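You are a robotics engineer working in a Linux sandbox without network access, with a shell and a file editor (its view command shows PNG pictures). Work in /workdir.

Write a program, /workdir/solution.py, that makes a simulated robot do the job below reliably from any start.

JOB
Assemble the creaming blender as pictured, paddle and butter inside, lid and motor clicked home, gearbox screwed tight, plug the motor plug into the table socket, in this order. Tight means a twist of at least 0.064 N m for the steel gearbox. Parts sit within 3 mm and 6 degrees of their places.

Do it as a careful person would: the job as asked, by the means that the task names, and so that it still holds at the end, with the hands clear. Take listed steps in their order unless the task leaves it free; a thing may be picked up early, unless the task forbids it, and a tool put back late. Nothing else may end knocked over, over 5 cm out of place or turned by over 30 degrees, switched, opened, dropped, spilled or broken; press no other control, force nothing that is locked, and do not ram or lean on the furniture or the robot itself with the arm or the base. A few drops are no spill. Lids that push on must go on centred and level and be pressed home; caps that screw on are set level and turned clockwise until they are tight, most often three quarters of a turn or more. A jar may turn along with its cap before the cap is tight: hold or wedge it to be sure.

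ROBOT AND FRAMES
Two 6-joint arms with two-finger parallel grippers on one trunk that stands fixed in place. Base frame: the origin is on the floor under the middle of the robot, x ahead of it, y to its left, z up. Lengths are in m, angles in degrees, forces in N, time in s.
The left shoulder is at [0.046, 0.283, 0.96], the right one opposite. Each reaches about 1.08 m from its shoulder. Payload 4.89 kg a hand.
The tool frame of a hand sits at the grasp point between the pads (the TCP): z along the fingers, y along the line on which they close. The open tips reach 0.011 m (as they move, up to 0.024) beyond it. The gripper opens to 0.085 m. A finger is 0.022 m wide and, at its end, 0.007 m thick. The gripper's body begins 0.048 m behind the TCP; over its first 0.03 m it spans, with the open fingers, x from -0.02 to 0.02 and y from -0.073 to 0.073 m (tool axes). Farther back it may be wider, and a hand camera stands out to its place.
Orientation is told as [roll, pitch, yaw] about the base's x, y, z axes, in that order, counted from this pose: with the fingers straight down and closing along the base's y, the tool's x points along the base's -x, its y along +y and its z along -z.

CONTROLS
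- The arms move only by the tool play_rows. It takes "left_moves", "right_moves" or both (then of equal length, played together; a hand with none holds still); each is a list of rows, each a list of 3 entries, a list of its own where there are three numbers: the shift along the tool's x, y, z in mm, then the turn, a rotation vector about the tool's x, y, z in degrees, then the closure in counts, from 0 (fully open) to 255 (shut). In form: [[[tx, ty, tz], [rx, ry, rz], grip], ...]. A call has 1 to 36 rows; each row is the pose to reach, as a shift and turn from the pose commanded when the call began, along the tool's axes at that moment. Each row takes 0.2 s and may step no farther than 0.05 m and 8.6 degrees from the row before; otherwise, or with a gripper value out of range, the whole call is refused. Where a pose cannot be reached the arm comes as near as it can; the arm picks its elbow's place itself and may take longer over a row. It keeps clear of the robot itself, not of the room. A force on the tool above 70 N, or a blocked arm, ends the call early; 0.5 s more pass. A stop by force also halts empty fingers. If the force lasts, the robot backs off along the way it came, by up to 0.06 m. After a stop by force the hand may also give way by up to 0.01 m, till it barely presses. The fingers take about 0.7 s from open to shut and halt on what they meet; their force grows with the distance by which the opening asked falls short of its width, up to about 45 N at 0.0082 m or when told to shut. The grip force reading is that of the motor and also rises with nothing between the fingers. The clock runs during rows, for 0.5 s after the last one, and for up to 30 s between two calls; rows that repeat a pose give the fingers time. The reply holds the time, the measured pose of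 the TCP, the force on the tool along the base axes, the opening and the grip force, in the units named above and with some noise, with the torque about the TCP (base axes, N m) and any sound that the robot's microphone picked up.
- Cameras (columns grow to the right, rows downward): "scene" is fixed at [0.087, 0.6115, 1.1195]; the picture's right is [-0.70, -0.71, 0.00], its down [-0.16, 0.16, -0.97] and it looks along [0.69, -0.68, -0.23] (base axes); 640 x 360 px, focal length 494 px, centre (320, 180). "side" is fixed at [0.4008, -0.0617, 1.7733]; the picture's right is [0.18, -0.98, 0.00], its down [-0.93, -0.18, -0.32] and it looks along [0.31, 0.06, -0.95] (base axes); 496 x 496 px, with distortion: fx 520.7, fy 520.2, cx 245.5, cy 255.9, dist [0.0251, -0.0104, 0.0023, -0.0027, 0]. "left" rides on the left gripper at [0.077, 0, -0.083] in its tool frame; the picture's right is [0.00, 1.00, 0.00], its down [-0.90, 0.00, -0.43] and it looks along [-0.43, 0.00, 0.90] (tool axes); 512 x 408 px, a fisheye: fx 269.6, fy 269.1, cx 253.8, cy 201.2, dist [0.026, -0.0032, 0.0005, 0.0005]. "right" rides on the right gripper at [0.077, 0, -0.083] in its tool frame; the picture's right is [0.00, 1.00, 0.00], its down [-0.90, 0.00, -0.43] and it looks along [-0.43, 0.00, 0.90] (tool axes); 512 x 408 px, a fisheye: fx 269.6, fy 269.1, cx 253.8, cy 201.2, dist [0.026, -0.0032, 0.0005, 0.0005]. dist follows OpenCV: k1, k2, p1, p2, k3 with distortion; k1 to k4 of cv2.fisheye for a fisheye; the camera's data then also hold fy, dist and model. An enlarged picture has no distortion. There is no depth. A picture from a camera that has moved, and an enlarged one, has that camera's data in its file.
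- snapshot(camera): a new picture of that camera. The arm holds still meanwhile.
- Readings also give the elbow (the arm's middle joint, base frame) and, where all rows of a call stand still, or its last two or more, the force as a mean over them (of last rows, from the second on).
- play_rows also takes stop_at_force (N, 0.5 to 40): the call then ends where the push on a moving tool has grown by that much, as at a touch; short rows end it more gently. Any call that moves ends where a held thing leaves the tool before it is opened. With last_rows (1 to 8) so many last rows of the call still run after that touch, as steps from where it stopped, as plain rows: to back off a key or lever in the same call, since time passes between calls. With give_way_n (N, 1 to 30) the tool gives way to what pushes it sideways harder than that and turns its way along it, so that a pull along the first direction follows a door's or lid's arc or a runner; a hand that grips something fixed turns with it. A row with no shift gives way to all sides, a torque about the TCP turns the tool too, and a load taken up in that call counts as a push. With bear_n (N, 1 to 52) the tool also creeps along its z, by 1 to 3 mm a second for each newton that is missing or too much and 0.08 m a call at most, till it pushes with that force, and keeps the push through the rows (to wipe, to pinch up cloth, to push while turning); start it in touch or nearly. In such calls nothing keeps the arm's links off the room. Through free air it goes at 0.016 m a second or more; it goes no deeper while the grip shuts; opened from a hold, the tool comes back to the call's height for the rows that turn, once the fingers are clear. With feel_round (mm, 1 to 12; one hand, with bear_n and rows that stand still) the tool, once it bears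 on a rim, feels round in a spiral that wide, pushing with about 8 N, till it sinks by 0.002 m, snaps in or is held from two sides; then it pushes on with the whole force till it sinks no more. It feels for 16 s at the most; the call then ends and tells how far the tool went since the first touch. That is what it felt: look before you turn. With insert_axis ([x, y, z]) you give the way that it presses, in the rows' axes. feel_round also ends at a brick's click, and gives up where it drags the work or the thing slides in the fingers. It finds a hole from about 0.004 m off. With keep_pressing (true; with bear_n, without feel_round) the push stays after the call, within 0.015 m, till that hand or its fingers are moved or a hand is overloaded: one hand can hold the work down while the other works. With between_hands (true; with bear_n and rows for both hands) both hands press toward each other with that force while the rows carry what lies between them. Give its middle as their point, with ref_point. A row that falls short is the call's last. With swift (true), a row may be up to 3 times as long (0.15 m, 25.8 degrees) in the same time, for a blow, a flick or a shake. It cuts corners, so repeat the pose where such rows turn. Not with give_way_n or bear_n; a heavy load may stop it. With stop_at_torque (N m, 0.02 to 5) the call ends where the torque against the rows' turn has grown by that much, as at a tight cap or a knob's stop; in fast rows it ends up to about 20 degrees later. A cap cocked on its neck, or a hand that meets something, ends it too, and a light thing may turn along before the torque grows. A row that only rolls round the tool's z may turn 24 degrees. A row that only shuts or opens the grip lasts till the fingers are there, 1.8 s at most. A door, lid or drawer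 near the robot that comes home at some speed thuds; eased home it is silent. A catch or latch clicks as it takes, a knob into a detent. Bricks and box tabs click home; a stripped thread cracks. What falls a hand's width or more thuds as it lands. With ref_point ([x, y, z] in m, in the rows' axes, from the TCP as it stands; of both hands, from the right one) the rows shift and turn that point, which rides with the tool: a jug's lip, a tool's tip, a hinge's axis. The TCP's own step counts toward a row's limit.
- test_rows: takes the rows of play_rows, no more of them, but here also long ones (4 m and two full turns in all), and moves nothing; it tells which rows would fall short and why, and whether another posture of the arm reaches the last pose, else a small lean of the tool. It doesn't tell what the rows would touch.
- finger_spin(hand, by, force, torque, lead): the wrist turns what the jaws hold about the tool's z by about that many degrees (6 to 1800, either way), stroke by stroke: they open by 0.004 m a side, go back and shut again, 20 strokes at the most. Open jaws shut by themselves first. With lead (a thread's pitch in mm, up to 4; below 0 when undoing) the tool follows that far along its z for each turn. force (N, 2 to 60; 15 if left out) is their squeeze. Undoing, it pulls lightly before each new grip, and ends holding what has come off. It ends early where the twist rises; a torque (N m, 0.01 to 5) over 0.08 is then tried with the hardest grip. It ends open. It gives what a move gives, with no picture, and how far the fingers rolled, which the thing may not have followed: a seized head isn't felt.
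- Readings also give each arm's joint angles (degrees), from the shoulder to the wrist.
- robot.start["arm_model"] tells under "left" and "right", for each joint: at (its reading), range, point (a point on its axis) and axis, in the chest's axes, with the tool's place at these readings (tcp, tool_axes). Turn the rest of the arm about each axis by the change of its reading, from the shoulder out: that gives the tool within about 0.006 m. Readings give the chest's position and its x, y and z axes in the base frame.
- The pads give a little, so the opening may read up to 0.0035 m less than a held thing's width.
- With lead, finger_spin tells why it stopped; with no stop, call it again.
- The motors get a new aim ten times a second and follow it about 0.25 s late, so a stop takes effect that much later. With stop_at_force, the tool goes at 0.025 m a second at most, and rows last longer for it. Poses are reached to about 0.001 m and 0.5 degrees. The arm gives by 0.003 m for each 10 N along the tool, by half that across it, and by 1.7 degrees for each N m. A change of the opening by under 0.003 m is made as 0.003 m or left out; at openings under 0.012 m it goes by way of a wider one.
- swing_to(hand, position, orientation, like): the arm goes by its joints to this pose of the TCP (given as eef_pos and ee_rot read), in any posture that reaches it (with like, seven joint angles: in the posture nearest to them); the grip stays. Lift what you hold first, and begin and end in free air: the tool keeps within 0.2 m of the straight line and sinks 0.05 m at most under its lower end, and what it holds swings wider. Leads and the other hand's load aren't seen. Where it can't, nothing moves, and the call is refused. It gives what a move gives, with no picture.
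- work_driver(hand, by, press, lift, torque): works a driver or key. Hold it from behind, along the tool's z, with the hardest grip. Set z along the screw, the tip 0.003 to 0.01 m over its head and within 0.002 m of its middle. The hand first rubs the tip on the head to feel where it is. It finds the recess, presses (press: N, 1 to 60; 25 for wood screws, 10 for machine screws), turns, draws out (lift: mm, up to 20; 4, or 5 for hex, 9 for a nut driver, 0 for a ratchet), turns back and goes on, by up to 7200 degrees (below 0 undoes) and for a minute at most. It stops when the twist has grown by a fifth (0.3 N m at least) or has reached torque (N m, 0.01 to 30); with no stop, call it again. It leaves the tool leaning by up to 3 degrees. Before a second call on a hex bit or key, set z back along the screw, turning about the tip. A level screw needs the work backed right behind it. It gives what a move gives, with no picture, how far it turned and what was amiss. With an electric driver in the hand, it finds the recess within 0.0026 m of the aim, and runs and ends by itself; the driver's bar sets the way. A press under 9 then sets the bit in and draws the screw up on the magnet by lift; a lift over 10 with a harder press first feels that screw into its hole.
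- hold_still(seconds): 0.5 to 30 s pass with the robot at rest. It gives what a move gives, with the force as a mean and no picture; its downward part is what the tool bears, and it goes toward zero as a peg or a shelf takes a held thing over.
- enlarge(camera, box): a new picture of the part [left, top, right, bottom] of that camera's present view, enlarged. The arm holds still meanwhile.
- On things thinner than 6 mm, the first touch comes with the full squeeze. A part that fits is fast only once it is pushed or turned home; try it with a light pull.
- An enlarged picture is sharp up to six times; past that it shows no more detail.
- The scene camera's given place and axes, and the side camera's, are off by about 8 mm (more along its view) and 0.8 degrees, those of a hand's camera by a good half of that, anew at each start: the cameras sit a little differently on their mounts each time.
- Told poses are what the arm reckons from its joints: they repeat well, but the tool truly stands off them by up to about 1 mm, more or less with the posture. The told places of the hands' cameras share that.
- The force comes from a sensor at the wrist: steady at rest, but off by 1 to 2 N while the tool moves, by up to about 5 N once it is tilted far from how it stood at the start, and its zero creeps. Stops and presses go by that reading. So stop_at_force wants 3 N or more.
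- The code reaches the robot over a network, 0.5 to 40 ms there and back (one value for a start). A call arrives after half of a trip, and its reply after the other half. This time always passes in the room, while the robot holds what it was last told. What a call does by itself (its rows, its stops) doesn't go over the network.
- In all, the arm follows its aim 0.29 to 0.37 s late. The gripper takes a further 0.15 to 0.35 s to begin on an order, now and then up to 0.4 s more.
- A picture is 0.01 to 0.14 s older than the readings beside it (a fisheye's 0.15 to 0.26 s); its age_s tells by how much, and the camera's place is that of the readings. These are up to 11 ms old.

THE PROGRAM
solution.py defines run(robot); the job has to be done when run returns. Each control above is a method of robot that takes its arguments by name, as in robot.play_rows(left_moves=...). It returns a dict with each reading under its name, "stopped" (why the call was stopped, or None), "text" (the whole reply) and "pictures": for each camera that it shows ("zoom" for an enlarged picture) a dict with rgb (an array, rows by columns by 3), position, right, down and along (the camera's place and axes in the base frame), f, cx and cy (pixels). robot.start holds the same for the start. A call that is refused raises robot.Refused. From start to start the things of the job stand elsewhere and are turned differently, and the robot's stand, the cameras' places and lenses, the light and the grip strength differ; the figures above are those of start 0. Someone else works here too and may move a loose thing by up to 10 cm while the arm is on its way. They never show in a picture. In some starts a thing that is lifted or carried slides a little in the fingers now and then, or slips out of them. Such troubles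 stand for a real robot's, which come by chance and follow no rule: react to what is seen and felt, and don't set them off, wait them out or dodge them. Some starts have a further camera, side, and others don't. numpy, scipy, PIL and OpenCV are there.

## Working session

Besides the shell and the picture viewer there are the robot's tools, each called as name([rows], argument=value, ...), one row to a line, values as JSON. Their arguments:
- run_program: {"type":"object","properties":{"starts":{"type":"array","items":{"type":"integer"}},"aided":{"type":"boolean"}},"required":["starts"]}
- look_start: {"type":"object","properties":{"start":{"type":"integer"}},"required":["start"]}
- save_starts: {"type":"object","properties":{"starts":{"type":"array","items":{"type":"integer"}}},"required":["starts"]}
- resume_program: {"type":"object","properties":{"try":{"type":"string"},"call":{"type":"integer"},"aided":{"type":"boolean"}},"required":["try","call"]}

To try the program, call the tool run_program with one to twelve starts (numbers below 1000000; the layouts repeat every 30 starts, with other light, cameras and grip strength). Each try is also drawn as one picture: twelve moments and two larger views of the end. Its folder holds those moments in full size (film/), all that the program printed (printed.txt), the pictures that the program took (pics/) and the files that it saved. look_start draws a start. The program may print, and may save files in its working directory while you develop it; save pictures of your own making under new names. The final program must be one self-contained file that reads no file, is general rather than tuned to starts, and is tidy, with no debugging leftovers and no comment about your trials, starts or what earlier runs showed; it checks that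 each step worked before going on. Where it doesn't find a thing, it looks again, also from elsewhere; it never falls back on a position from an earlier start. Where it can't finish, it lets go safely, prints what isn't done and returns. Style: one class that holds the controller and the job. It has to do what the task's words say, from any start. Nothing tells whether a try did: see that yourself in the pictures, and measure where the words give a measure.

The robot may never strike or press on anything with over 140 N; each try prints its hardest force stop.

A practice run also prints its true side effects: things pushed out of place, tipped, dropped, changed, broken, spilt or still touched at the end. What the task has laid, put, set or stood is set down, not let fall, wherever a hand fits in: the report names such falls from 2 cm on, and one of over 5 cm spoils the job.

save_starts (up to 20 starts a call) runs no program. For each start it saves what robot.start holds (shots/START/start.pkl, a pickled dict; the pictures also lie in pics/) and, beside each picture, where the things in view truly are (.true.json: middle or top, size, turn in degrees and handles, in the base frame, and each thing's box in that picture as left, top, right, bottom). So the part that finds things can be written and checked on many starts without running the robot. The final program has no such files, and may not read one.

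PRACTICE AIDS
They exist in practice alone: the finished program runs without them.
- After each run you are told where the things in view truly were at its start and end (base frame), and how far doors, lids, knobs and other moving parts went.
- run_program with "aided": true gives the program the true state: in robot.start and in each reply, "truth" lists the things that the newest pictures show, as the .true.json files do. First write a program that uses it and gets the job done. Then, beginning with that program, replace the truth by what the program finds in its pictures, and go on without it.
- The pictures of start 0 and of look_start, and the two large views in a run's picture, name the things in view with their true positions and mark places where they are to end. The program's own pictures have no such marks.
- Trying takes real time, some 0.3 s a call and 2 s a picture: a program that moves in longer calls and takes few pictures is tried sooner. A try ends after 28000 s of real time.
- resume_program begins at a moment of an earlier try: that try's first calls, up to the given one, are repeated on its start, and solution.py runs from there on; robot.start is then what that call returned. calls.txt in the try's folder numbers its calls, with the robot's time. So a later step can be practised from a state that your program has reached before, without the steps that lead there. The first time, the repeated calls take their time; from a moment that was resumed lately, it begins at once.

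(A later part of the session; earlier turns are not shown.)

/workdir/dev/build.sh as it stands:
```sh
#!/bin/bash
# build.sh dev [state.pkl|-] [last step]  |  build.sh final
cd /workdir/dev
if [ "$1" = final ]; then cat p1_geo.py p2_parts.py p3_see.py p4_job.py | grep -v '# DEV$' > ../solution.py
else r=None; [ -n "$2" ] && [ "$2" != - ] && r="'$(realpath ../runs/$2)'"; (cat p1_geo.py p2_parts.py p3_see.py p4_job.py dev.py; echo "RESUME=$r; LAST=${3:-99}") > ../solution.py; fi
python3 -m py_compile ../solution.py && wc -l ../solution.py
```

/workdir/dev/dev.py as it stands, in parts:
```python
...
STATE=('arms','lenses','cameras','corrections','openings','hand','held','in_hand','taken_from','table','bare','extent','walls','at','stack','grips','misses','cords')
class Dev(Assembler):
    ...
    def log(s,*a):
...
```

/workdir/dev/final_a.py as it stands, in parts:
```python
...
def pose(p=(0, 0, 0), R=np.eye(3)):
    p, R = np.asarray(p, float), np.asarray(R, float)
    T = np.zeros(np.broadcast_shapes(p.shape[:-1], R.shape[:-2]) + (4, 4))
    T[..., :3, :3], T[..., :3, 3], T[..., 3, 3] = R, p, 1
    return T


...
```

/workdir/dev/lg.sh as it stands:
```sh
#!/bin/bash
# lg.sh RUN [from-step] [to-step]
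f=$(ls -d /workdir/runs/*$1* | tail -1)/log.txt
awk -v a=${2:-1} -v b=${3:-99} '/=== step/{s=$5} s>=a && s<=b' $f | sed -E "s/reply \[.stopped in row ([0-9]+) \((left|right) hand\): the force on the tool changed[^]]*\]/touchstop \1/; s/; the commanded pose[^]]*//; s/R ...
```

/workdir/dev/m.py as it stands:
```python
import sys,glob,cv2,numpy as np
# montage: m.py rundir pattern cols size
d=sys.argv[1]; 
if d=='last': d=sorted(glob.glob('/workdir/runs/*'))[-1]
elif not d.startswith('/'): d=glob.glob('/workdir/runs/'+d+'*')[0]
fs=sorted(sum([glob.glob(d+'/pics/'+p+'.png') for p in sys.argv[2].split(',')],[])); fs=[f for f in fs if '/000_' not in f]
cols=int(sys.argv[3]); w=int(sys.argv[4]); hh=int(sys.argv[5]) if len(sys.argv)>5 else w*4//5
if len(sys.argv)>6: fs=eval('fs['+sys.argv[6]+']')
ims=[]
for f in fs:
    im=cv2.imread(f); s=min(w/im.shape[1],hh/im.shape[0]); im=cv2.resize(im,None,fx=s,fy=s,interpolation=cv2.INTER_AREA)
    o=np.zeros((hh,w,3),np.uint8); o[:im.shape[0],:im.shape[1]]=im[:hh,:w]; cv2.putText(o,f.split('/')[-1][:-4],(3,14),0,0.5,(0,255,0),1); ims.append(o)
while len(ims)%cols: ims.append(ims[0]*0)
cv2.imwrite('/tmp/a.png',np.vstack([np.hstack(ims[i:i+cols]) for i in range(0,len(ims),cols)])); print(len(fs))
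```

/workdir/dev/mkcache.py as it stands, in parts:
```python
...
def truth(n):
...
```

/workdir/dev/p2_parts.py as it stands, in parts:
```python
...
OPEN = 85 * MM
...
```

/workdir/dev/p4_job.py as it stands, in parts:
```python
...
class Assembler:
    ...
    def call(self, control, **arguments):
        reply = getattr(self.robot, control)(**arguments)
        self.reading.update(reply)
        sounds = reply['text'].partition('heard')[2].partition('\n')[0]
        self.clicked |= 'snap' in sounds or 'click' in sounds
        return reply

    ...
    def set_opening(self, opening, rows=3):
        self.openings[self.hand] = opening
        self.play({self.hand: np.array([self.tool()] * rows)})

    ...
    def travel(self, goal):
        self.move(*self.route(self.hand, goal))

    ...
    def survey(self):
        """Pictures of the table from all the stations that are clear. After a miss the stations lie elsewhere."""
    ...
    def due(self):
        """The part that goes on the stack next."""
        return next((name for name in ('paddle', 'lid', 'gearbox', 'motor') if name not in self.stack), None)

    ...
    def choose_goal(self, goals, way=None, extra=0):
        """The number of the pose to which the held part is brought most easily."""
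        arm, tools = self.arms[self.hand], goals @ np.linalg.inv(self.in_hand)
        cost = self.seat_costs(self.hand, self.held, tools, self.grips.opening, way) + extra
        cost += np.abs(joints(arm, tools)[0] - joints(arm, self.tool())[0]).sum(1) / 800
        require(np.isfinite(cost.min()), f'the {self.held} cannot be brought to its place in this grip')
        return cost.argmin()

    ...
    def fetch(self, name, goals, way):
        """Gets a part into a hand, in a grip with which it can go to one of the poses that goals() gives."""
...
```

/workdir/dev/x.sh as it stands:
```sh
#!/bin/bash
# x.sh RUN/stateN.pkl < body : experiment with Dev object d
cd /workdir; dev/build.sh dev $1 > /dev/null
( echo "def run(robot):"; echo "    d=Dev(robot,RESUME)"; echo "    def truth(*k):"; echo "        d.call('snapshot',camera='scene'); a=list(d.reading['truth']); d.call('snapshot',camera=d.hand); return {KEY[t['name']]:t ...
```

resume_program(try="037_start1023", call=82, aided=true)

```text
start 1023: the program ran to its end; ended at 836 s after 260 calls; force stops 0; side effects: none; picture: runs/039_start1023/film.png
truly, at the start (base frame, m): round creaming tub middle [0.757, -0.006, 0.782], turned 103.0 degrees; creaming paddle middle [0.824, 0.143, 0.786], turned 107.0 degrees; butter cube middle [0.671, 0.264, 0.757], turned -80.0 degrees; butter cube middle [0.676, 0.21, 0.757], turned -89.0 degrees; creaming tub lid middle [0.955, 0.232, 0.757], turned -68.0 degrees; steel gearbox middle [0.625, -0.043, 0.763], turned 136.0 degrees; blender motor middle [0.979, 0.005, 0.765], turned 120.0 degrees; motor plug middle [0.697, -0.18, 0.749], turned -90.0 degrees; table socket middle [0.846, -0.245, 0.784], turned -90.0 degrees; butter plate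 middle [0.673, 0.237, 0.744], turned -85.0 degrees; motor cord middle [0.826, -0.203, 0.752]; brownie middle [0.73, 0.38, 0.752], turned -96.0 degrees
truly, at the end (base frame, m): round creaming tub middle [0.758, -0.006, 0.782], turned 103.0 degrees; creaming paddle middle [0.758, -0.007, 0.792], turned 99.0 degrees; butter cube middle [0.785, -0.003, 0.759], turned 10.0 degrees; butter cube middle [0.731, -0.011, 0.759], turned 99.0 degrees; creaming tub lid middle [0.78, 0.018, 0.838], turned -87.0 degrees; steel gearbox middle [0.625, -0.043, 0.763], turned 136.0 degrees; blender motor middle [0.979, 0.005, 0.765], turned 120.0 degrees; motor plug middle [0.697, -0.18, 0.749], turned -90.0 degrees; table socket middle [0.846, -0.245, 0.784], turned -90.0 degrees; pink cake box right front ear middle [0.661, 0.551, 0.741], turned to -0.0 degrees (shut 90.0, open 0.0); brownie middle [0.73, 0.38, 0.752], turned -96.0 degrees; pink cake box right inner wall middle [0.733, 0.474, 0.741], turned to 0.0 degrees (shut 90.0, open 0.0); butter plate middle [0.673, 0.237, 0.744], turned -85.0 degrees; pink cake box right wall top middle [0.733, 0.505, 0.741], turned to -0.0 degrees (shut 90.0, open 0.0); pink cake box right outer wall middle [0.733, 0.537, 0.741], turned to -0.0 degrees (shut 90.0, open 0.0)
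truly, parts that move: pink cake box right inner wall turns from 90 (shut) to 0 (open) degrees: 0 at the start, 0 to 0 on the way, 0 at the end; pink cake box right wall top turns from 90 (shut) to 0 (open) degrees: -0 at the start, -0 to -0 on the way, -0 at the end; pink cake box right outer wall turns from 90 (shut) to 0 (open) degrees: -0 at the start, -0 to -0 on the way, -0 at the end; pink cake box right front ear turns from 90 (shut) to 0 (open) degrees: -0 at the start, -0 to -0 on the way, -0 at the end; pink cake box right back ear turns from 90 (shut) to 0 (open) degrees: 0 at the start, 0 to 0 on the way, 0 at the end; pink cake box right lid wing turns from 90 (shut) to 0 (open) degrees: 0 at the start, 0 to 0 on the way, 0 at the end
Could not click the lid on: the lid was not found.
Could not click the lid on: the lid was not found.
Could not click the lid on: the lid was not found.
Could not click the lid on: the lid is out of reach.
Could not click the lid on: the lid is out of reach.
Could not click the lid on: the lid is out of reach.
Could not click the lid on: the lid is out of reach.
Could not click the lid on: the lid is out of reach.
Not done: click the lid on; set the gearbox on; screw the gearbox tight; click the motor in; plug the motor in
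```

```bash
cd /workdir; dev/lg.sh 039_start1023 0 9 | head -40; python3 dev/m.py last '*zoom' 4 400 330 -8:
```

```text
#82 grip lid 0.79 ('left', ([3., 67., 43., 119., 89., -7.]), 10)
#84 measure lid q 0.54 moved [2. -0.2 -0.3] [0. 0. 0.] ERR [1.1 0 -1.2] tilt 0.0/0
#87 grasp lid 0.042 35.4
#88 lifted [0.1, 0.6, -0.9] [-0.09, -0.01, -0.02] [0.01 0. 1. ]
#93 after drop {'tub': ([0.758, -0.006, 0.782], 0), 'lid': ([0.78, 0.018, 0.838], 13)}
#113 survey 12
#113 detect tub 7 [0.33 0.12 0.11 0.11] 0 0
#113 detect holder 3 [0.48 0.21 0.21] 0 0
#113 detect lid 44 [0.2 0.19 0.18 0.18] 22 0
#113 detect gearbox 6 [0.56 0.41 0.3 0.29] 0 0
#113 detect motor 3 [0.64 0.33 0.17] 1 92
#113 detect plug 4 [0.69 0.51 0.14 0.12] 2 0
#113 === step 5 click the lid on
#113 grip lid 0.79 ('left', ([3., 67., 42., 119., 89., -7.]), 10)
#115 measure lid q 0.01 moved [-0.1 0.4 0 ] [0 0 -0.] ERR [176. 214.4 -82.2] tilt 0.0/13
#118 detect lid 40 [0.15 0.15 0.14 0.14] 4 0
#137 survey 12
#137 detect tub 6 [0.35 0.14 0.12 0.11] 0 0
#137 detect holder 4 [0.43 0.2 0.19 0.19] 0 0
#137 detect lid 47 [0.23 0.2 0.19 0.18] 15 0
#137 detect gearbox 6 [0.61 0.41 0.22 0.21] 0 0
#137 detect motor 3 [0.57 0.3 0.12] 1 92
#137 detect plug 4 [0.68 0.5 0.18 0.14] 2 0
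#137 !!! ('the lid was not found')
#156 survey 12
#156 detect tub 8 [0.28 0.13 0.12 0.12] 0 0
#156 detect holder 5 [0.4 0.21 0.2 0.2 ] 0 0
#156 detect lid 44 [0.28 0.18 0.18 0.18] 24 0
#156 detect gearbox 120 [0.29 0.27 0.26 0.26] 108 0
#156 detect motor 5 [0.59 0.36 0.26 0.13] 4 92
#156 detect plug 4 [0.58 0.49 0.13 0.12] 2 0
#156 grip lid 3.65 ('left', ([29., 45., 82., 127., 90., 39.]), 0)
#158 measure lid q 0.08 moved [3.2 0.8 -0.3] [0 0 -0.] ERR [-155.4 -60.6 -80.3] tilt 0.0/13
#161 detect lid 42 [0.17 0.15 0.13 0.12] 5 0
#180 survey 12
#180 detect tub 7 [0.33 0.11 0.11 0.11] 0 0
#180 detect holder 3 [0.47 0.23 0.19] 0 0
#180 detect lid 46 [0.2 0.19 0.19 0.18] 6 0
#180 detect gearbox 6 [0.58 0.41 0.32 0.32] 0 0
#180 detect motor 3 [0.64 0.32 0.12] 1 92
7
```

View /tmp/a.png

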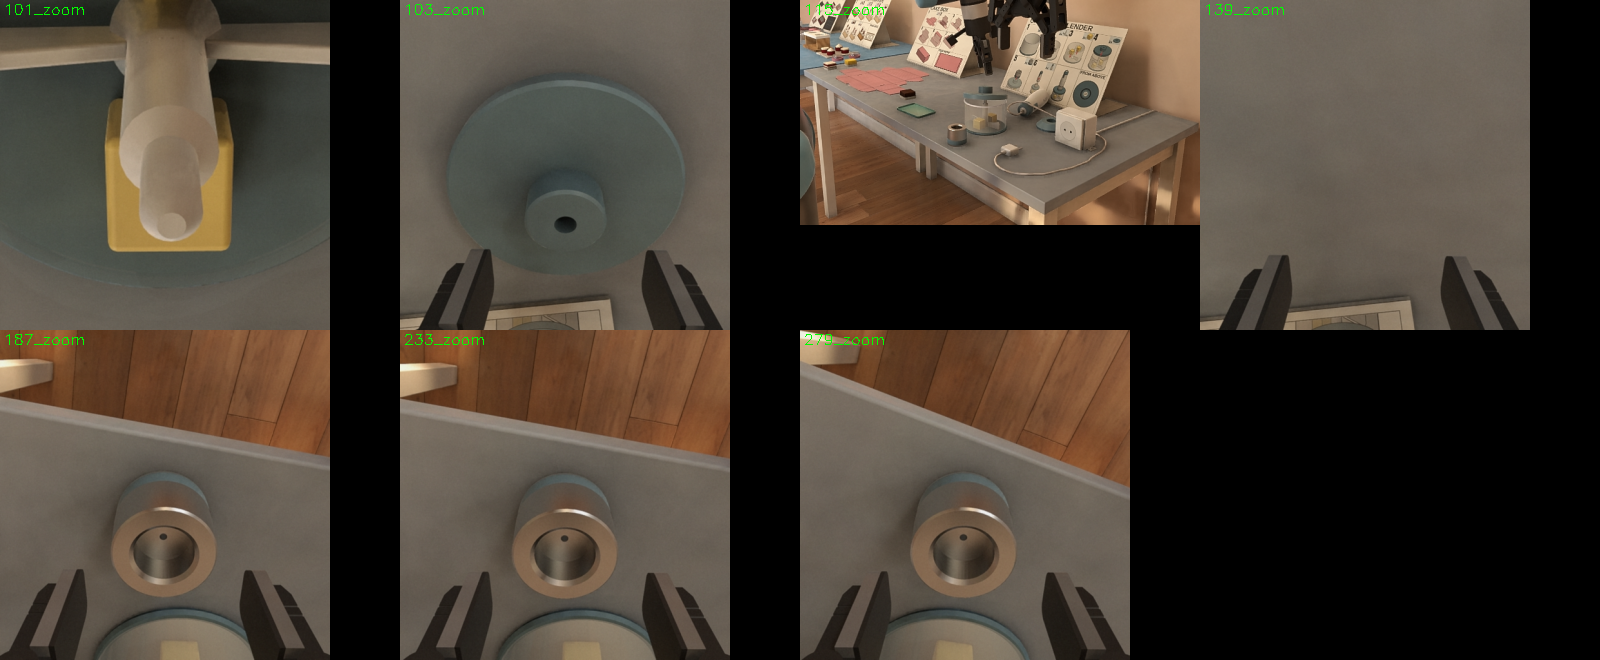

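```bash
cd /workdir; cat > /tmp/drop2.txt <<'E'
k=int(open('/tmp/case').read()); open('/tmp/case','w').write(str(k+1))
name=d.due(); off,h=CASES[k]
seats=d.seats(name)
d.fetch(name,lambda:d.at['tub']@seats,-Z)
seat=seats[d.choose_goal(d.at['tub']@seats,-Z)]
d.travel(pose([*off,h])@d.at['tub']@seat@np.linalg.inv(d.in_hand))
d.held=None; d.set_opening(OPEN); d.call('hold_still',seconds=2)
d.call('enlarge',camera='scene',box=[200,100,520,360])
d.last_survey=d.survey()
t=truth(name,'tub'); d.log('after drop',off,h,{k:(v['centre'],v['tilt']) for k,v in t.items()})
pickle.dump({**{k:getattr(d,k,None) for k in STATE if k!='grips'},'grips':None,'first_step':d.first_step,'calls':d.calls,'first_path':d.first_path},open('state%d.pkl'%d.first_step,'wb'))
print('\n'*30)
E
echo 0 > /tmp/case; sed 's/CASES/[((-0.012,0.004),0.04),((-0.045,0.02),0.07),((0.03,0.065),0.07),((0.0,0.10),0.07)]/' /tmp/drop2.txt | dev/x.sh 037_start1023/state5.pkl
```

```text
(no output)
```

resume_program(try="037_start1023", call=82, aided=true)

```text
start 1023: the program ran to its end; ended at 210 s after 31 calls; force stops 0; side effects: none; picture: runs/040_start1023/film.png
truly, at the start (base frame, m): round creaming tub middle [0.757, -0.006, 0.782], turned 103.0 degrees; creaming paddle middle [0.824, 0.143, 0.786], turned 107.0 degrees; butter cube middle [0.671, 0.264, 0.757], turned -80.0 degrees; butter cube middle [0.676, 0.21, 0.757], turned -89.0 degrees; creaming tub lid middle [0.955, 0.232, 0.757], turned -68.0 degrees; steel gearbox middle [0.625, -0.043, 0.763], turned 136.0 degrees; blender motor middle [0.979, 0.005, 0.765], turned 120.0 degrees; motor plug middle [0.697, -0.18, 0.749], turned -90.0 degrees; table socket middle [0.846, -0.245, 0.784], turned -90.0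 degrees; butter plate middle [0.673, 0.237, 0.744], turned -85.0 degrees; motor cord middle [0.826, -0.203, 0.752]; brownie middle [0.73, 0.38, 0.752], turned -96.0 degrees
truly, at the end (base frame, m): round creaming tub middle [0.758, -0.006, 0.782], turned 103.0 degrees; creaming paddle middle [0.758, -0.007, 0.792], turned 99.0 degrees; butter cube middle [0.785, -0.003, 0.759], turned 10.0 degrees; butter cube middle [0.731, -0.011, 0.759], turned 99.0 degrees; creaming tub lid middle [0.745, -0.002, 0.842], turned -88.0 degrees; steel gearbox middle [0.625, -0.043, 0.763], turned 136.0 degrees; blender motor middle [0.979, 0.005, 0.765], turned 120.0 degrees; motor plug middle [0.697, -0.18, 0.749], turned -90.0 degrees; table socket middle [0.846, -0.245, 0.784], turned -90.0 degrees; pink cake box right front ear middle [0.661, 0.551, 0.741], turned to -0.0 degrees (shut 90.0, open 0.0); brownie middle [0.73, 0.38, 0.752], turned -96.0 degrees; pink cake box right inner wall middle [0.733, 0.474, 0.741], turned to 0.0 degrees (shut 90.0, open 0.0); butter plate middle [0.673, 0.237, 0.744], turned -85.0 degrees; pink cake box right wall top middle [0.733, 0.505, 0.741], turned to -0.0 degrees (shut 90.0, open 0.0); pink cake box right outer wall middle [0.733, 0.537, 0.741], turned to -0.0 degrees (shut 90.0, open 0.0)
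truly, parts that move: pink cake box right inner wall turns from 90 (shut) to 0 (open) degrees: 0 at the start, 0 to 0 on the way, 0 at the end; pink cake box right lid wing turns from 90 (shut) to 0 (open) degrees: 0 at the start, 0 to 0 on the way, 0 at the end; pink cake box right wall top turns from 90 (shut) to 0 (open) degrees: -0 at the start, -0 to -0 on the way, -0 at the end; pink cake box right back ear turns from 90 (shut) to 0 (open) degrees: 0 at the start, 0 to 0 on the way, 0 at the end; pink cake box right outer wall turns from 90 (shut) to 0 (open) degrees: -0 at the start, -0 to -0 on the way, -0 at the end; pink cake box right front ear turns from 90 (shut) to 0 (open) degrees: -0 at the start, -0 to -0 on the way, -0 at the end
```

resume_program(try="037_start1023", call=82, aided=true)

```text
start 1023: the program ran to its end; ended at 209 s after 31 calls; force stops 0; side effects: none; picture: runs/041_start1023/film.png
truly, at the start (base frame, m): round creaming tub middle [0.757, -0.006, 0.782], turned 103.0 degrees; creaming paddle middle [0.824, 0.143, 0.786], turned 107.0 degrees; butter cube middle [0.671, 0.264, 0.757], turned -80.0 degrees; butter cube middle [0.676, 0.21, 0.757], turned -89.0 degrees; creaming tub lid middle [0.955, 0.232, 0.757], turned -68.0 degrees; steel gearbox middle [0.625, -0.043, 0.763], turned 136.0 degrees; blender motor middle [0.979, 0.005, 0.765], turned 120.0 degrees; motor plug middle [0.697, -0.18, 0.749], turned -90.0 degrees; table socket middle [0.846, -0.245, 0.784], turned -90.0 degrees; butter plate middle [0.673, 0.237, 0.744], turned -85.0 degrees; motor cord middle [0.826, -0.203, 0.752]; brownie middle [0.73, 0.38, 0.752], turned -96.0 degrees
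truly, at the end (base frame, m): round creaming tub middle [0.758, -0.006, 0.782], turned 103.0 degrees; creaming paddle middle [0.758, -0.007, 0.792], turned 99.0 degrees; butter cube middle [0.785, -0.003, 0.759], turned 10.0 degrees; butter cube middle [0.731, -0.011, 0.759], turned 99.0 degrees; creaming tub lid middle [0.683, 0.02, 0.806], turned -100.0 degrees; steel gearbox middle [0.625, -0.043, 0.763], turned 136.0 degrees; blender motor middle [0.979, 0.005, 0.765], turned 120.0 degrees; motor plug middle [0.697, -0.18, 0.749], turned -90.0 degrees; table socket middle [0.846, -0.245, 0.784], turned -90.0 degrees; pink cake box right front ear middle [0.661, 0.551, 0.741], turned to -0.0 degrees (shut 90.0, open 0.0); brownie middle [0.73, 0.38, 0.752], turned -96.0 degrees; pink cake box right inner wall middle [0.733, 0.474, 0.741], turned to 0.0 degrees (shut 90.0, open 0.0); butter plate middle [0.673, 0.237, 0.744], turned -85.0 degrees; pink cake box right wall top middle [0.733, 0.505, 0.741], turned to -0.0 degrees (shut 90.0, open 0.0); pink cake box right outer wall middle [0.733, 0.537, 0.741], turned to -0.0 degrees (shut 90.0, open 0.0)
truly, parts that move: pink cake box right inner wall turns from 90 (shut) to 0 (open) degrees: 0 at the start, 0 to 0 on the way, 0 at the end; pink cake box right lid wing turns from 90 (shut) to 0 (open) degrees: 0 at the start, 0 to 0 on the way, 0 at the end; pink cake box right wall top turns from 90 (shut) to 0 (open) degrees: -0 at the start, -0 to -0 on the way, -0 at the end; pink cake box right back ear turns from 90 (shut) to 0 (open) degrees: 0 at the start, 0 to 0 on the way, 0 at the end; pink cake box right outer wall turns from 90 (shut) to 0 (open) degrees: -0 at the start, -0 to -0 on the way,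 -0 at the end; pink cake box right front ear turns from 90 (shut) to 0 (open) degrees: -0 at the start, -0 to -0 on the way, -0 at the end
```

resume_program(try="037_start1023", call=82, aided=true)

```text
start 1023: the program ran to its end; ended at 208 s after 31 calls; force stops 0; side effects: none; picture: runs/042_start1023/film.png
truly, at the start (base frame, m): round creaming tub middle [0.757, -0.006, 0.782], turned 103.0 degrees; creaming paddle middle [0.824, 0.143, 0.786], turned 107.0 degrees; butter cube middle [0.671, 0.264, 0.757], turned -80.0 degrees; butter cube middle [0.676, 0.21, 0.757], turned -89.0 degrees; creaming tub lid middle [0.955, 0.232, 0.757], turned -68.0 degrees; steel gearbox middle [0.625, -0.043, 0.763], turned 136.0 degrees; blender motor middle [0.979, 0.005, 0.765], turned 120.0 degrees; motor plug middle [0.697, -0.18, 0.749], turned -90.0 degrees; table socket middle [0.846, -0.245, 0.784], turned -90.0 degrees; butter plate middle [0.673, 0.237, 0.744], turned -85.0 degrees; motor cord middle [0.826, -0.203, 0.752]; brownie middle [0.73, 0.38, 0.752], turned -96.0 degrees
truly, at the end (base frame, m): round creaming tub middle [0.758, -0.006, 0.782], turned 103.0 degrees; creaming paddle middle [0.758, -0.007, 0.792], turned 99.0 degrees; butter cube middle [0.785, -0.003, 0.759], turned 10.0 degrees; butter cube middle [0.731, -0.011, 0.759], turned 99.0 degrees; creaming tub lid middle [0.858, 0.203, 0.757], turned 35.0 degrees; steel gearbox middle [0.625, -0.043, 0.763], turned 136.0 degrees; blender motor middle [0.979, 0.005, 0.765], turned 120.0 degrees; motor plug middle [0.697, -0.18, 0.749], turned -90.0 degrees; table socket middle [0.846, -0.245, 0.784], turned -90.0 degrees; pink cake box right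 front ear middle [0.661, 0.551, 0.741], turned to -0.0 degrees (shut 90.0, open 0.0); brownie middle [0.73, 0.38, 0.752], turned -96.0 degrees; pink cake box right inner wall middle [0.733, 0.474, 0.741], turned to 0.0 degrees (shut 90.0, open 0.0); butter plate middle [0.673, 0.237, 0.744], turned -85.0 degrees; pink cake box right wall top middle [0.733, 0.505, 0.741], turned to -0.0 degrees (shut 90.0, open 0.0); pink cake box right outer wall middle [0.733, 0.537, 0.741], turned to -0.0 degrees (shut 90.0, open 0.0)
truly, parts that move: pink cake box right inner wall turns from 90 (shut) to 0 (open) degrees: 0 at the start, 0 to 0 on the way, 0 at the end; pink cake box right lid wing turns from 90 (shut) to 0 (open) degrees: 0 at the start, 0 to 0 on the way, 0 at the end; pink cake box right wall top turns from 90 (shut) to 0 (open) degrees: -0 at the start, -0 to -0 on the way, -0 at the end; pink cake box right back ear turns from 90 (shut) to 0 (open) degrees: 0 at the start, 0 to 0 on the way, 0 at the end; pink cake box right outer wall turns from 90 (shut) to 0 (open) degrees: -0 at the start, -0 to -0 on the way, -0 at the end; pink cake box right front ear turns from 90 (shut) to 0 (open) degrees: -0 at the start, -0 to -0 on the way, -0 at the end
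```

resume_program(try="037_start1023", call=82, aided=true)

```text
start 1023: the program ran to its end; ended at 208 s after 31 calls; force stops 0; side effects: none; picture: runs/043_start1023/film.png
truly, at the start (base frame, m): round creaming tub middle [0.757, -0.006, 0.782], turned 103.0 degrees; creaming paddle middle [0.824, 0.143, 0.786], turned 107.0 degrees; butter cube middle [0.671, 0.264, 0.757], turned -80.0 degrees; butter cube middle [0.676, 0.21, 0.757], turned -89.0 degrees; creaming tub lid middle [0.955, 0.232, 0.757], turned -68.0 degrees; steel gearbox middle [0.625, -0.043, 0.763], turned 136.0 degrees; blender motor middle [0.979, 0.005, 0.765], turned 120.0 degrees; motor plug middle [0.697, -0.18, 0.749], turned -90.0 degrees; table socket middle [0.846, -0.245, 0.784], turned -90.0 degrees; butter plate middle [0.673, 0.237, 0.744], turned -85.0 degrees; motor cord middle [0.826, -0.203, 0.752]; brownie middle [0.73, 0.38, 0.752], turned -96.0 degrees
truly, at the end (base frame, m): round creaming tub middle [0.758, -0.006, 0.782], turned 103.0 degrees; creaming paddle middle [0.758, -0.007, 0.792], turned 99.0 degrees; butter cube middle [0.785, -0.003, 0.759], turned 10.0 degrees; butter cube middle [0.731, -0.011, 0.759], turned 99.0 degrees; creaming tub lid middle [0.757, 0.072, 0.807], turned -92.0 degrees; steel gearbox middle [0.625, -0.043, 0.763], turned 136.0 degrees; blender motor middle [0.979, 0.005, 0.765], turned 120.0 degrees; motor plug middle [0.697, -0.18, 0.749], turned -90.0 degrees; table socket middle [0.846, -0.245, 0.784], turned -90.0 degrees; pink cake box right front ear middle [0.661, 0.551, 0.741], turned to -0.0 degrees (shut 90.0, open 0.0); brownie middle [0.73, 0.38, 0.752], turned -96.0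 degrees; pink cake box right inner wall middle [0.733, 0.474, 0.741], turned to 0.0 degrees (shut 90.0, open 0.0); butter plate middle [0.673, 0.237, 0.744], turned -85.0 degrees; pink cake box right wall top middle [0.733, 0.505, 0.741], turned to -0.0 degrees (shut 90.0, open 0.0); pink cake box right outer wall middle [0.733, 0.537, 0.741], turned to -0.0 degrees (shut 90.0, open 0.0)
truly, parts that move: pink cake box right inner wall turns from 90 (shut) to 0 (open) degrees: 0 at the start, 0 to 0 on the way, 0 at the end; pink cake box right lid wing turns from 90 (shut) to 0 (open) degrees: 0 at the start, 0 to 0 on the way, 0 at the end; pink cake box right wall top turns from 90 (shut) to 0 (open) degrees: -0 at the start, -0 to -0 on the way, -0 at the end; pink cake box right back ear turns from 90 (shut) to 0 (open) degrees: 0 at the start, 0 to 0 on the way, 0 at the end; pink cake box right outer wall turns from 90 (shut) to 0 (open) degrees: -0 at the start, -0 to -0 on the way, -0 at the end; pink cake box right front ear turns from 90 (shut) to 0 (open) degrees: -0 at the start, -0 to -0 on the way, -0 at the end
```

```bash
cd /workdir; grep "after drop" runs/04*/log.txt
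```

```text
runs/040_start1023/log.txt:#113 210s after drop (-0.012, 0.004) 0.04 {'tub': ([0.758, -0.006, 0.782], 0), 'lid': ([0.745, -0.002, 0.842], 12)}
runs/041_start1023/log.txt:#113 209s after drop (-0.045, 0.02) 0.07 {'tub': ([0.758, -0.006, 0.782], 0), 'lid': ([0.683, 0.02, 0.806], 62)}
runs/042_start1023/log.txt:#113 208s after drop (0.03, 0.065) 0.07 {'tub': ([0.758, -0.006, 0.782], 0), 'lid': ([0.858, 0.203, 0.757], 180)}
runs/043_start1023/log.txt:#113 208s after drop (0.0, 0.1) 0.07 {'tub': ([0.758, -0.006, 0.782], 0), 'lid': ([0.757, 0.072, 0.807], 64)}
```

```bash
cd /workdir; echo 0 > /tmp/case; sed 's/CASES/[((-0.008,0.004),0.045),((-0.01,0.025),0.08),((0.03,0.035),0.05)]/' /tmp/drop2.txt | dev/x.sh 037_start1023/state6.pkl
```

```text
(no output)
```

resume_program(try="037_start1023", call=102, aided=true)

```text
start 1023: the program ran to its end; ended at 245 s after 31 calls; force stops 0; side effects: none; picture: runs/044_start1023/film.png
truly, at the start (base frame, m): round creaming tub middle [0.757, -0.006, 0.782], turned 103.0 degrees; creaming paddle middle [0.824, 0.143, 0.786], turned 107.0 degrees; butter cube middle [0.671, 0.264, 0.757], turned -80.0 degrees; butter cube middle [0.676, 0.21, 0.757], turned -89.0 degrees; creaming tub lid middle [0.955, 0.232, 0.757], turned -68.0 degrees; steel gearbox middle [0.625, -0.043, 0.763], turned 136.0 degrees; blender motor middle [0.979, 0.005, 0.765], turned 120.0 degrees; motor plug middle [0.697, -0.18, 0.749], turned -90.0 degrees; table socket middle [0.846, -0.245, 0.784], turned -90.0 degrees; butter plate middle [0.673, 0.237, 0.744], turned -85.0 degrees; motor cord middle [0.826, -0.203, 0.752]; brownie middle [0.73, 0.38, 0.752], turned -96.0 degrees
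truly, at the end (base frame, m): round creaming tub middle [0.758, -0.007, 0.782], turned 103.0 degrees; creaming paddle middle [0.758, -0.007, 0.792], turned 99.0 degrees; butter cube middle [0.785, -0.003, 0.759], turned 10.0 degrees; butter cube middle [0.731, -0.011, 0.759], turned 99.0 degrees; creaming tub lid middle [0.758, -0.007, 0.832], turned -87.0 degrees; steel gearbox middle [0.645, -0.014, 0.763], turned 68.0 degrees; blender motor middle [0.979, 0.005, 0.765], turned 120.0 degrees; motor plug middle [0.697, -0.18, 0.749], turned -90.0 degrees; table socket middle [0.846, -0.245, 0.784], turned -90.0 degrees; pink cake box right front ear middle [0.661, 0.551, 0.741], turned to -0.0 degrees (shut 90.0, open 0.0); brownie middle [0.73, 0.38, 0.752], turned -96.0 degrees; pink cake box right inner wall middle [0.733, 0.474, 0.741], turned to 0.0 degrees (shut 90.0, open 0.0); butter plate middle [0.673, 0.237, 0.744], turned -85.0 degrees; pink cake box right wall top middle [0.733, 0.505, 0.741], turned to -0.0 degrees (shut 90.0, open 0.0); pink cake box right outer wall middle [0.733, 0.537, 0.741], turned to -0.0 degrees (shut 90.0, open 0.0)
truly, parts that move: pink cake box right inner wall turns from 90 (shut) to 0 (open) degrees: 0 at the start, 0 to 0 on the way, 0 at the end; pink cake box right lid wing turns from 90 (shut) to 0 (open) degrees: 0 at the start, 0 to 0 on the way, 0 at the end; pink cake box right wall top turns from 90 (shut) to 0 (open) degrees: -0 at the start, -0 to -0 on the way, -0 at the end; pink cake box right back ear turns from 90 (shut) to 0 (open) degrees: 0 at the start, 0 to 0 on the way, 0 at the end; pink cake box right outer wall turns from 90 (shut) to 0 (open) degrees: -0 at the start, -0 to -0 on the way,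 -0 at the end; pink cake box right front ear turns from 90 (shut) to 0 (open) degrees: -0 at the start, -0 to -0 on the way, -0 at the end
```

resume_program(try="037_start1023", call=102, aided=true)

```text
start 1023: the program ran to its end; ended at 245 s after 31 calls; force stops 0; side effects: none; picture: runs/045_start1023/film.png
truly, at the start (base frame, m): round creaming tub middle [0.757, -0.006, 0.782], turned 103.0 degrees; creaming paddle middle [0.824, 0.143, 0.786], turned 107.0 degrees; butter cube middle [0.671, 0.264, 0.757], turned -80.0 degrees; butter cube middle [0.676, 0.21, 0.757], turned -89.0 degrees; creaming tub lid middle [0.955, 0.232, 0.757], turned -68.0 degrees; steel gearbox middle [0.625, -0.043, 0.763], turned 136.0 degrees; blender motor middle [0.979, 0.005, 0.765], turned 120.0 degrees; motor plug middle [0.697, -0.18, 0.749], turned -90.0 degrees; table socket middle [0.846, -0.245, 0.784], turned -90.0 degrees; butter plate middle [0.673, 0.237, 0.744], turned -85.0 degrees; motor cord middle [0.826, -0.203, 0.752]; brownie middle [0.73, 0.38, 0.752], turned -96.0 degrees
truly, at the end (base frame, m): round creaming tub middle [0.758, -0.007, 0.782], turned 103.0 degrees; creaming paddle middle [0.758, -0.007, 0.792], turned 99.0 degrees; butter cube middle [0.785, -0.003, 0.759], turned 10.0 degrees; butter cube middle [0.731, -0.011, 0.759], turned 99.0 degrees; creaming tub lid middle [0.758, -0.007, 0.832], turned -87.0 degrees; steel gearbox middle [0.721, 0.101, 0.763], turned -130.0 degrees; blender motor middle [0.979, 0.005, 0.765], turned 120.0 degrees; motor plug middle [0.697, -0.18, 0.749], turned -90.0 degrees; table socket middle [0.846, -0.245, 0.784], turned -90.0 degrees; pink cake box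 right front ear middle [0.661, 0.551, 0.741], turned to -0.0 degrees (shut 90.0, open 0.0); brownie middle [0.73, 0.38, 0.752], turned -96.0 degrees; pink cake box right inner wall middle [0.733, 0.474, 0.741], turned to 0.0 degrees (shut 90.0, open 0.0); butter plate middle [0.673, 0.237, 0.744], turned -85.0 degrees; pink cake box right wall top middle [0.733, 0.505, 0.741], turned to -0.0 degrees (shut 90.0, open 0.0); pink cake box right outer wall middle [0.733, 0.537, 0.741], turned to -0.0 degrees (shut 90.0, open 0.0)
truly, parts that move: pink cake box right inner wall turns from 90 (shut) to 0 (open) degrees: 0 at the start, 0 to 0 on the way, 0 at the end; pink cake box right wall top turns from 90 (shut) to 0 (open) degrees: -0 at the start, -0 to -0 on the way, -0 at the end; pink cake box right outer wall turns from 90 (shut) to 0 (open) degrees: -0 at the start, -0 to -0 on the way, -0 at the end; pink cake box right front ear turns from 90 (shut) to 0 (open) degrees: -0 at the start, -0 to -0 on the way, -0 at the end
```

resume_program(try="037_start1023", call=102, aided=true)

```text
start 1023: the program ran to its end; ended at 246 s after 31 calls; force stops 0; side effects: none; picture: runs/046_start1023/film.png
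truly, at the start (base frame, m): round creaming tub middle [0.757, -0.006, 0.782], turned 103.0 degrees; creaming paddle middle [0.824, 0.143, 0.786], turned 107.0 degrees; butter cube middle [0.671, 0.264, 0.757], turned -80.0 degrees; butter cube middle [0.676, 0.21, 0.757], turned -89.0 degrees; creaming tub lid middle [0.955, 0.232, 0.757], turned -68.0 degrees; steel gearbox middle [0.625, -0.043, 0.763], turned 136.0 degrees; blender motor middle [0.979, 0.005, 0.765], turned 120.0 degrees; motor plug middle [0.697, -0.18, 0.749], turned -90.0 degrees; table socket middle [0.846, -0.245, 0.784], turned -90.0 degrees; butter plate middle [0.673, 0.237, 0.744], turned -85.0 degrees; motor cord middle [0.826, -0.203, 0.752]; brownie middle [0.73, 0.38, 0.752], turned -96.0 degrees
truly, at the end (base frame, m): round creaming tub middle [0.758, -0.007, 0.782], turned 103.0 degrees; creaming paddle middle [0.758, -0.007, 0.792], turned 99.0 degrees; butter cube middle [0.785, -0.003, 0.759], turned 10.0 degrees; butter cube middle [0.731, -0.011, 0.759], turned 99.0 degrees; creaming tub lid middle [0.758, -0.007, 0.832], turned -87.0 degrees; steel gearbox middle [1.035, 0.258, 0.763], turned -178.0 degrees; blender motor middle [0.979, 0.005, 0.765], turned 120.0 degrees; motor plug middle [0.697, -0.18, 0.749], turned -90.0 degrees; table socket middle [0.846, -0.245, 0.784], turned -90.0 degrees; pink cake box right front ear middle [0.661, 0.551, 0.741], turned to -0.0 degrees (shut 90.0, open 0.0); brownie middle [0.73, 0.38, 0.752], turned -96.0 degrees; pink cake box right inner wall middle [0.733, 0.474, 0.741], turned to 0.0 degrees (shut 90.0, open 0.0); butter plate middle [0.673, 0.237, 0.744], turned -85.0 degrees; pink cake box right wall top middle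 [0.733, 0.505, 0.741], turned to -0.0 degrees (shut 90.0, open 0.0); pink cake box right outer wall middle [0.733, 0.537, 0.741], turned to -0.0 degrees (shut 90.0, open 0.0)
truly, parts that move: pink cake box right inner wall turns from 90 (shut) to 0 (open) degrees: 0 at the start, 0 to 0 on the way, 0 at the end; pink cake box right wall top turns from 90 (shut) to 0 (open) degrees: -0 at the start, -0 to -0 on the way, -0 at the end; pink cake box right outer wall turns from 90 (shut) to 0 (open) degrees: -0 at the start, -0 to -0 on the way, -0 at the end; pink cake box right front ear turns from 90 (shut) to 0 (open) degrees: -0 at the start, -0 to -0 on the way, -0 at the end
```

```bash
cd /workdir; echo 0 > /tmp/case; sed 's/CASES/[((0.01,0.015),0.06),((0.07,0.03),0.06),((0.12,0.0),0.03)]/' /tmp/drop2.txt | dev/x.sh 037_start1023/state8.pkl
```

```text
(no output)
```

resume_program(try="037_start1023", call=132, aided=true)

```text
start 1023: the program ran to its end; ended at 309 s after 31 calls; force stops 0; side effects: none; picture: runs/047_start1023/film.png
truly, at the start (base frame, m): round creaming tub middle [0.757, -0.006, 0.782], turned 103.0 degrees; creaming paddle middle [0.824, 0.143, 0.786], turned 107.0 degrees; butter cube middle [0.671, 0.264, 0.757], turned -80.0 degrees; butter cube middle [0.676, 0.21, 0.757], turned -89.0 degrees; creaming tub lid middle [0.955, 0.232, 0.757], turned -68.0 degrees; steel gearbox middle [0.625, -0.043, 0.763], turned 136.0 degrees; blender motor middle [0.979, 0.005, 0.765], turned 120.0 degrees; motor plug middle [0.697, -0.18, 0.749], turned -90.0 degrees; table socket middle [0.846, -0.245, 0.784], turned -90.0 degrees; butter plate middle [0.673, 0.237, 0.744], turned -85.0 degrees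; motor cord middle [0.826, -0.203, 0.752]; brownie middle [0.73, 0.38, 0.752], turned -96.0 degrees
truly, at the end (base frame, m): round creaming tub middle [0.756, -0.011, 0.782], turned 102.0 degrees; creaming paddle middle [0.756, -0.011, 0.792], turned 99.0 degrees; butter cube middle [0.784, -0.006, 0.759], turned 9.0 degrees; butter cube middle [0.73, -0.014, 0.759], turned 96.0 degrees; creaming tub lid middle [0.756, -0.011, 0.832], turned -89.0 degrees; steel gearbox middle [0.756, -0.011, 0.852], turned -36.0 degrees; blender motor middle [0.802, 0.136, 0.766], turned 127.0 degrees; motor plug middle [0.71, -0.18, 0.749], turned -19.0 degrees; table socket middle [0.846, -0.245, 0.784], turned -90.0 degrees; pink cake box right front ear middle [0.661, 0.551, 0.741], turned to -0.0 degrees (shut 90.0, open 0.0); brownie middle [0.73, 0.38, 0.752], turned -96.0 degrees; pink cake box right inner wall middle [0.733, 0.474, 0.741], turned to 0.0 degrees (shut 90.0, open 0.0); butter plate middle [0.673, 0.237, 0.744], turned -85.0 degrees; pink cake box right wall top middle [0.733, 0.505, 0.741], turned to -0.0 degrees (shut 90.0, open 0.0); pink cake box right outer wall middle [0.733, 0.537, 0.741], turned to -0.0 degrees (shut 90.0, open 0.0)
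truly, parts that move: pink cake box right inner wall turns from 90 (shut) to 0 (open) degrees: 0 at the start, 0 to 0 on the way, 0 at the end; pink cake box right wall top turns from 90 (shut) to 0 (open) degrees: -0 at the start, -0 to -0 on the way, -0 at the end; pink cake box right outer wall turns from 90 (shut) to 0 (open) degrees: -0 at the start, -0 to -0 on the way, -0 at the end; pink cake box right front ear turns from 90 (shut) to 0 (open) degrees: -0 at the start, -0 to -0 on the way, -0 at the end
```

resume_program(try="037_start1023", call=132, aided=true)

```text
start 1023: the program ran to its end; ended at 309 s after 31 calls; force stops 0; side effects: none; picture: runs/048_start1023/film.png
truly, at the start (base frame, m): round creaming tub middle [0.757, -0.006, 0.782], turned 103.0 degrees; creaming paddle middle [0.824, 0.143, 0.786], turned 107.0 degrees; butter cube middle [0.671, 0.264, 0.757], turned -80.0 degrees; butter cube middle [0.676, 0.21, 0.757], turned -89.0 degrees; creaming tub lid middle [0.955, 0.232, 0.757], turned -68.0 degrees; steel gearbox middle [0.625, -0.043, 0.763], turned 136.0 degrees; blender motor middle [0.979, 0.005, 0.765], turned 120.0 degrees; motor plug middle [0.697, -0.18, 0.749], turned -90.0 degrees; table socket middle [0.846, -0.245, 0.784], turned -90.0 degrees; butter plate middle [0.673, 0.237, 0.744], turned -85.0 degrees; motor cord middle [0.826, -0.203, 0.752]; brownie middle [0.73, 0.38, 0.752], turned -96.0 degrees
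truly, at the end (base frame, m): round creaming tub middle [0.758, -0.007, 0.782], turned 102.0 degrees; creaming paddle middle [0.758, -0.007, 0.792], turned 99.0 degrees; butter cube middle [0.785, -0.004, 0.759], turned 9.0 degrees; butter cube middle [0.732, -0.012, 0.759], turned 98.0 degrees; creaming tub lid middle [0.758, -0.007, 0.832], turned -89.0 degrees; steel gearbox middle [0.758, -0.007, 0.852], turned -36.0 degrees; blender motor middle [0.964, 0.034, 0.766], turned 71.0 degrees; motor plug middle [0.707, -0.178, 0.749], turned -42.0 degrees; table socket middle [0.846, -0.245, 0.784], turned -90.0 degrees; pink cake box right front ear middle [0.661, 0.551, 0.741], turned to -0.0 degrees (shut 90.0, open 0.0); brownie middle [0.73, 0.38, 0.752], turned -96.0 degrees; pink cake box right inner wall middle [0.733, 0.474, 0.741], turned to 0.0 degrees (shut 90.0, open 0.0); butter plate middle [0.673, 0.237, 0.744], turned -85.0 degrees; pink cake box right wall top middle [0.733, 0.505, 0.741], turned to -0.0 degrees (shut 90.0, open 0.0); pink cake box right outer wall middle [0.733, 0.537, 0.741], turned to -0.0 degrees (shut 90.0, open 0.0)
truly, parts that move: pink cake box right inner wall turns from 90 (shut) to 0 (open) degrees: 0 at the start, 0 to 0 on the way, 0 at the end; pink cake box right wall top turns from 90 (shut) to 0 (open) degrees: -0 at the start, -0 to -0 on the way, -0 at the end; pink cake box right outer wall turns from 90 (shut) to 0 (open) degrees: -0 at the start, -0 to -0 on the way, -0 at the end; pink cake box right front ear turns from 90 (shut) to 0 (open) degrees: -0 at the start, -0 to -0 on the way, -0 at the end
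```

```bash
cd /workdir; grep "after drop" runs/04[4-9]*/log.txt
```

```text
runs/044_start1023/log.txt:#133 245s after drop (-0.008, 0.004) 0.045 {'tub': ([0.758, -0.007, 0.782], 0), 'gearbox': ([0.645, -0.014, 0.763], 180)}
runs/045_start1023/log.txt:#133 245s after drop (-0.01, 0.025) 0.08 {'tub': ([0.758, -0.007, 0.782], 0), 'gearbox': ([0.721, 0.101, 0.763], 180)}
runs/046_start1023/log.txt:#133 246s after drop (0.03, 0.035) 0.05 {'tub': ([0.758, -0.007, 0.782], 0), 'gearbox': ([1.035, 0.258, 0.763], 0)}
runs/047_start1023/log.txt:#163 308s after drop (0.01, 0.015) 0.06 {'tub': ([0.756, -0.011, 0.782], 0), 'motor': ([0.802, 0.136, 0.766], 92)}
runs/048_start1023/log.txt:#163 309s after drop (0.07, 0.03) 0.06 {'tub': ([0.758, -0.007, 0.782], 0), 'motor': ([0.964, 0.034, 0.766], 92)}
```

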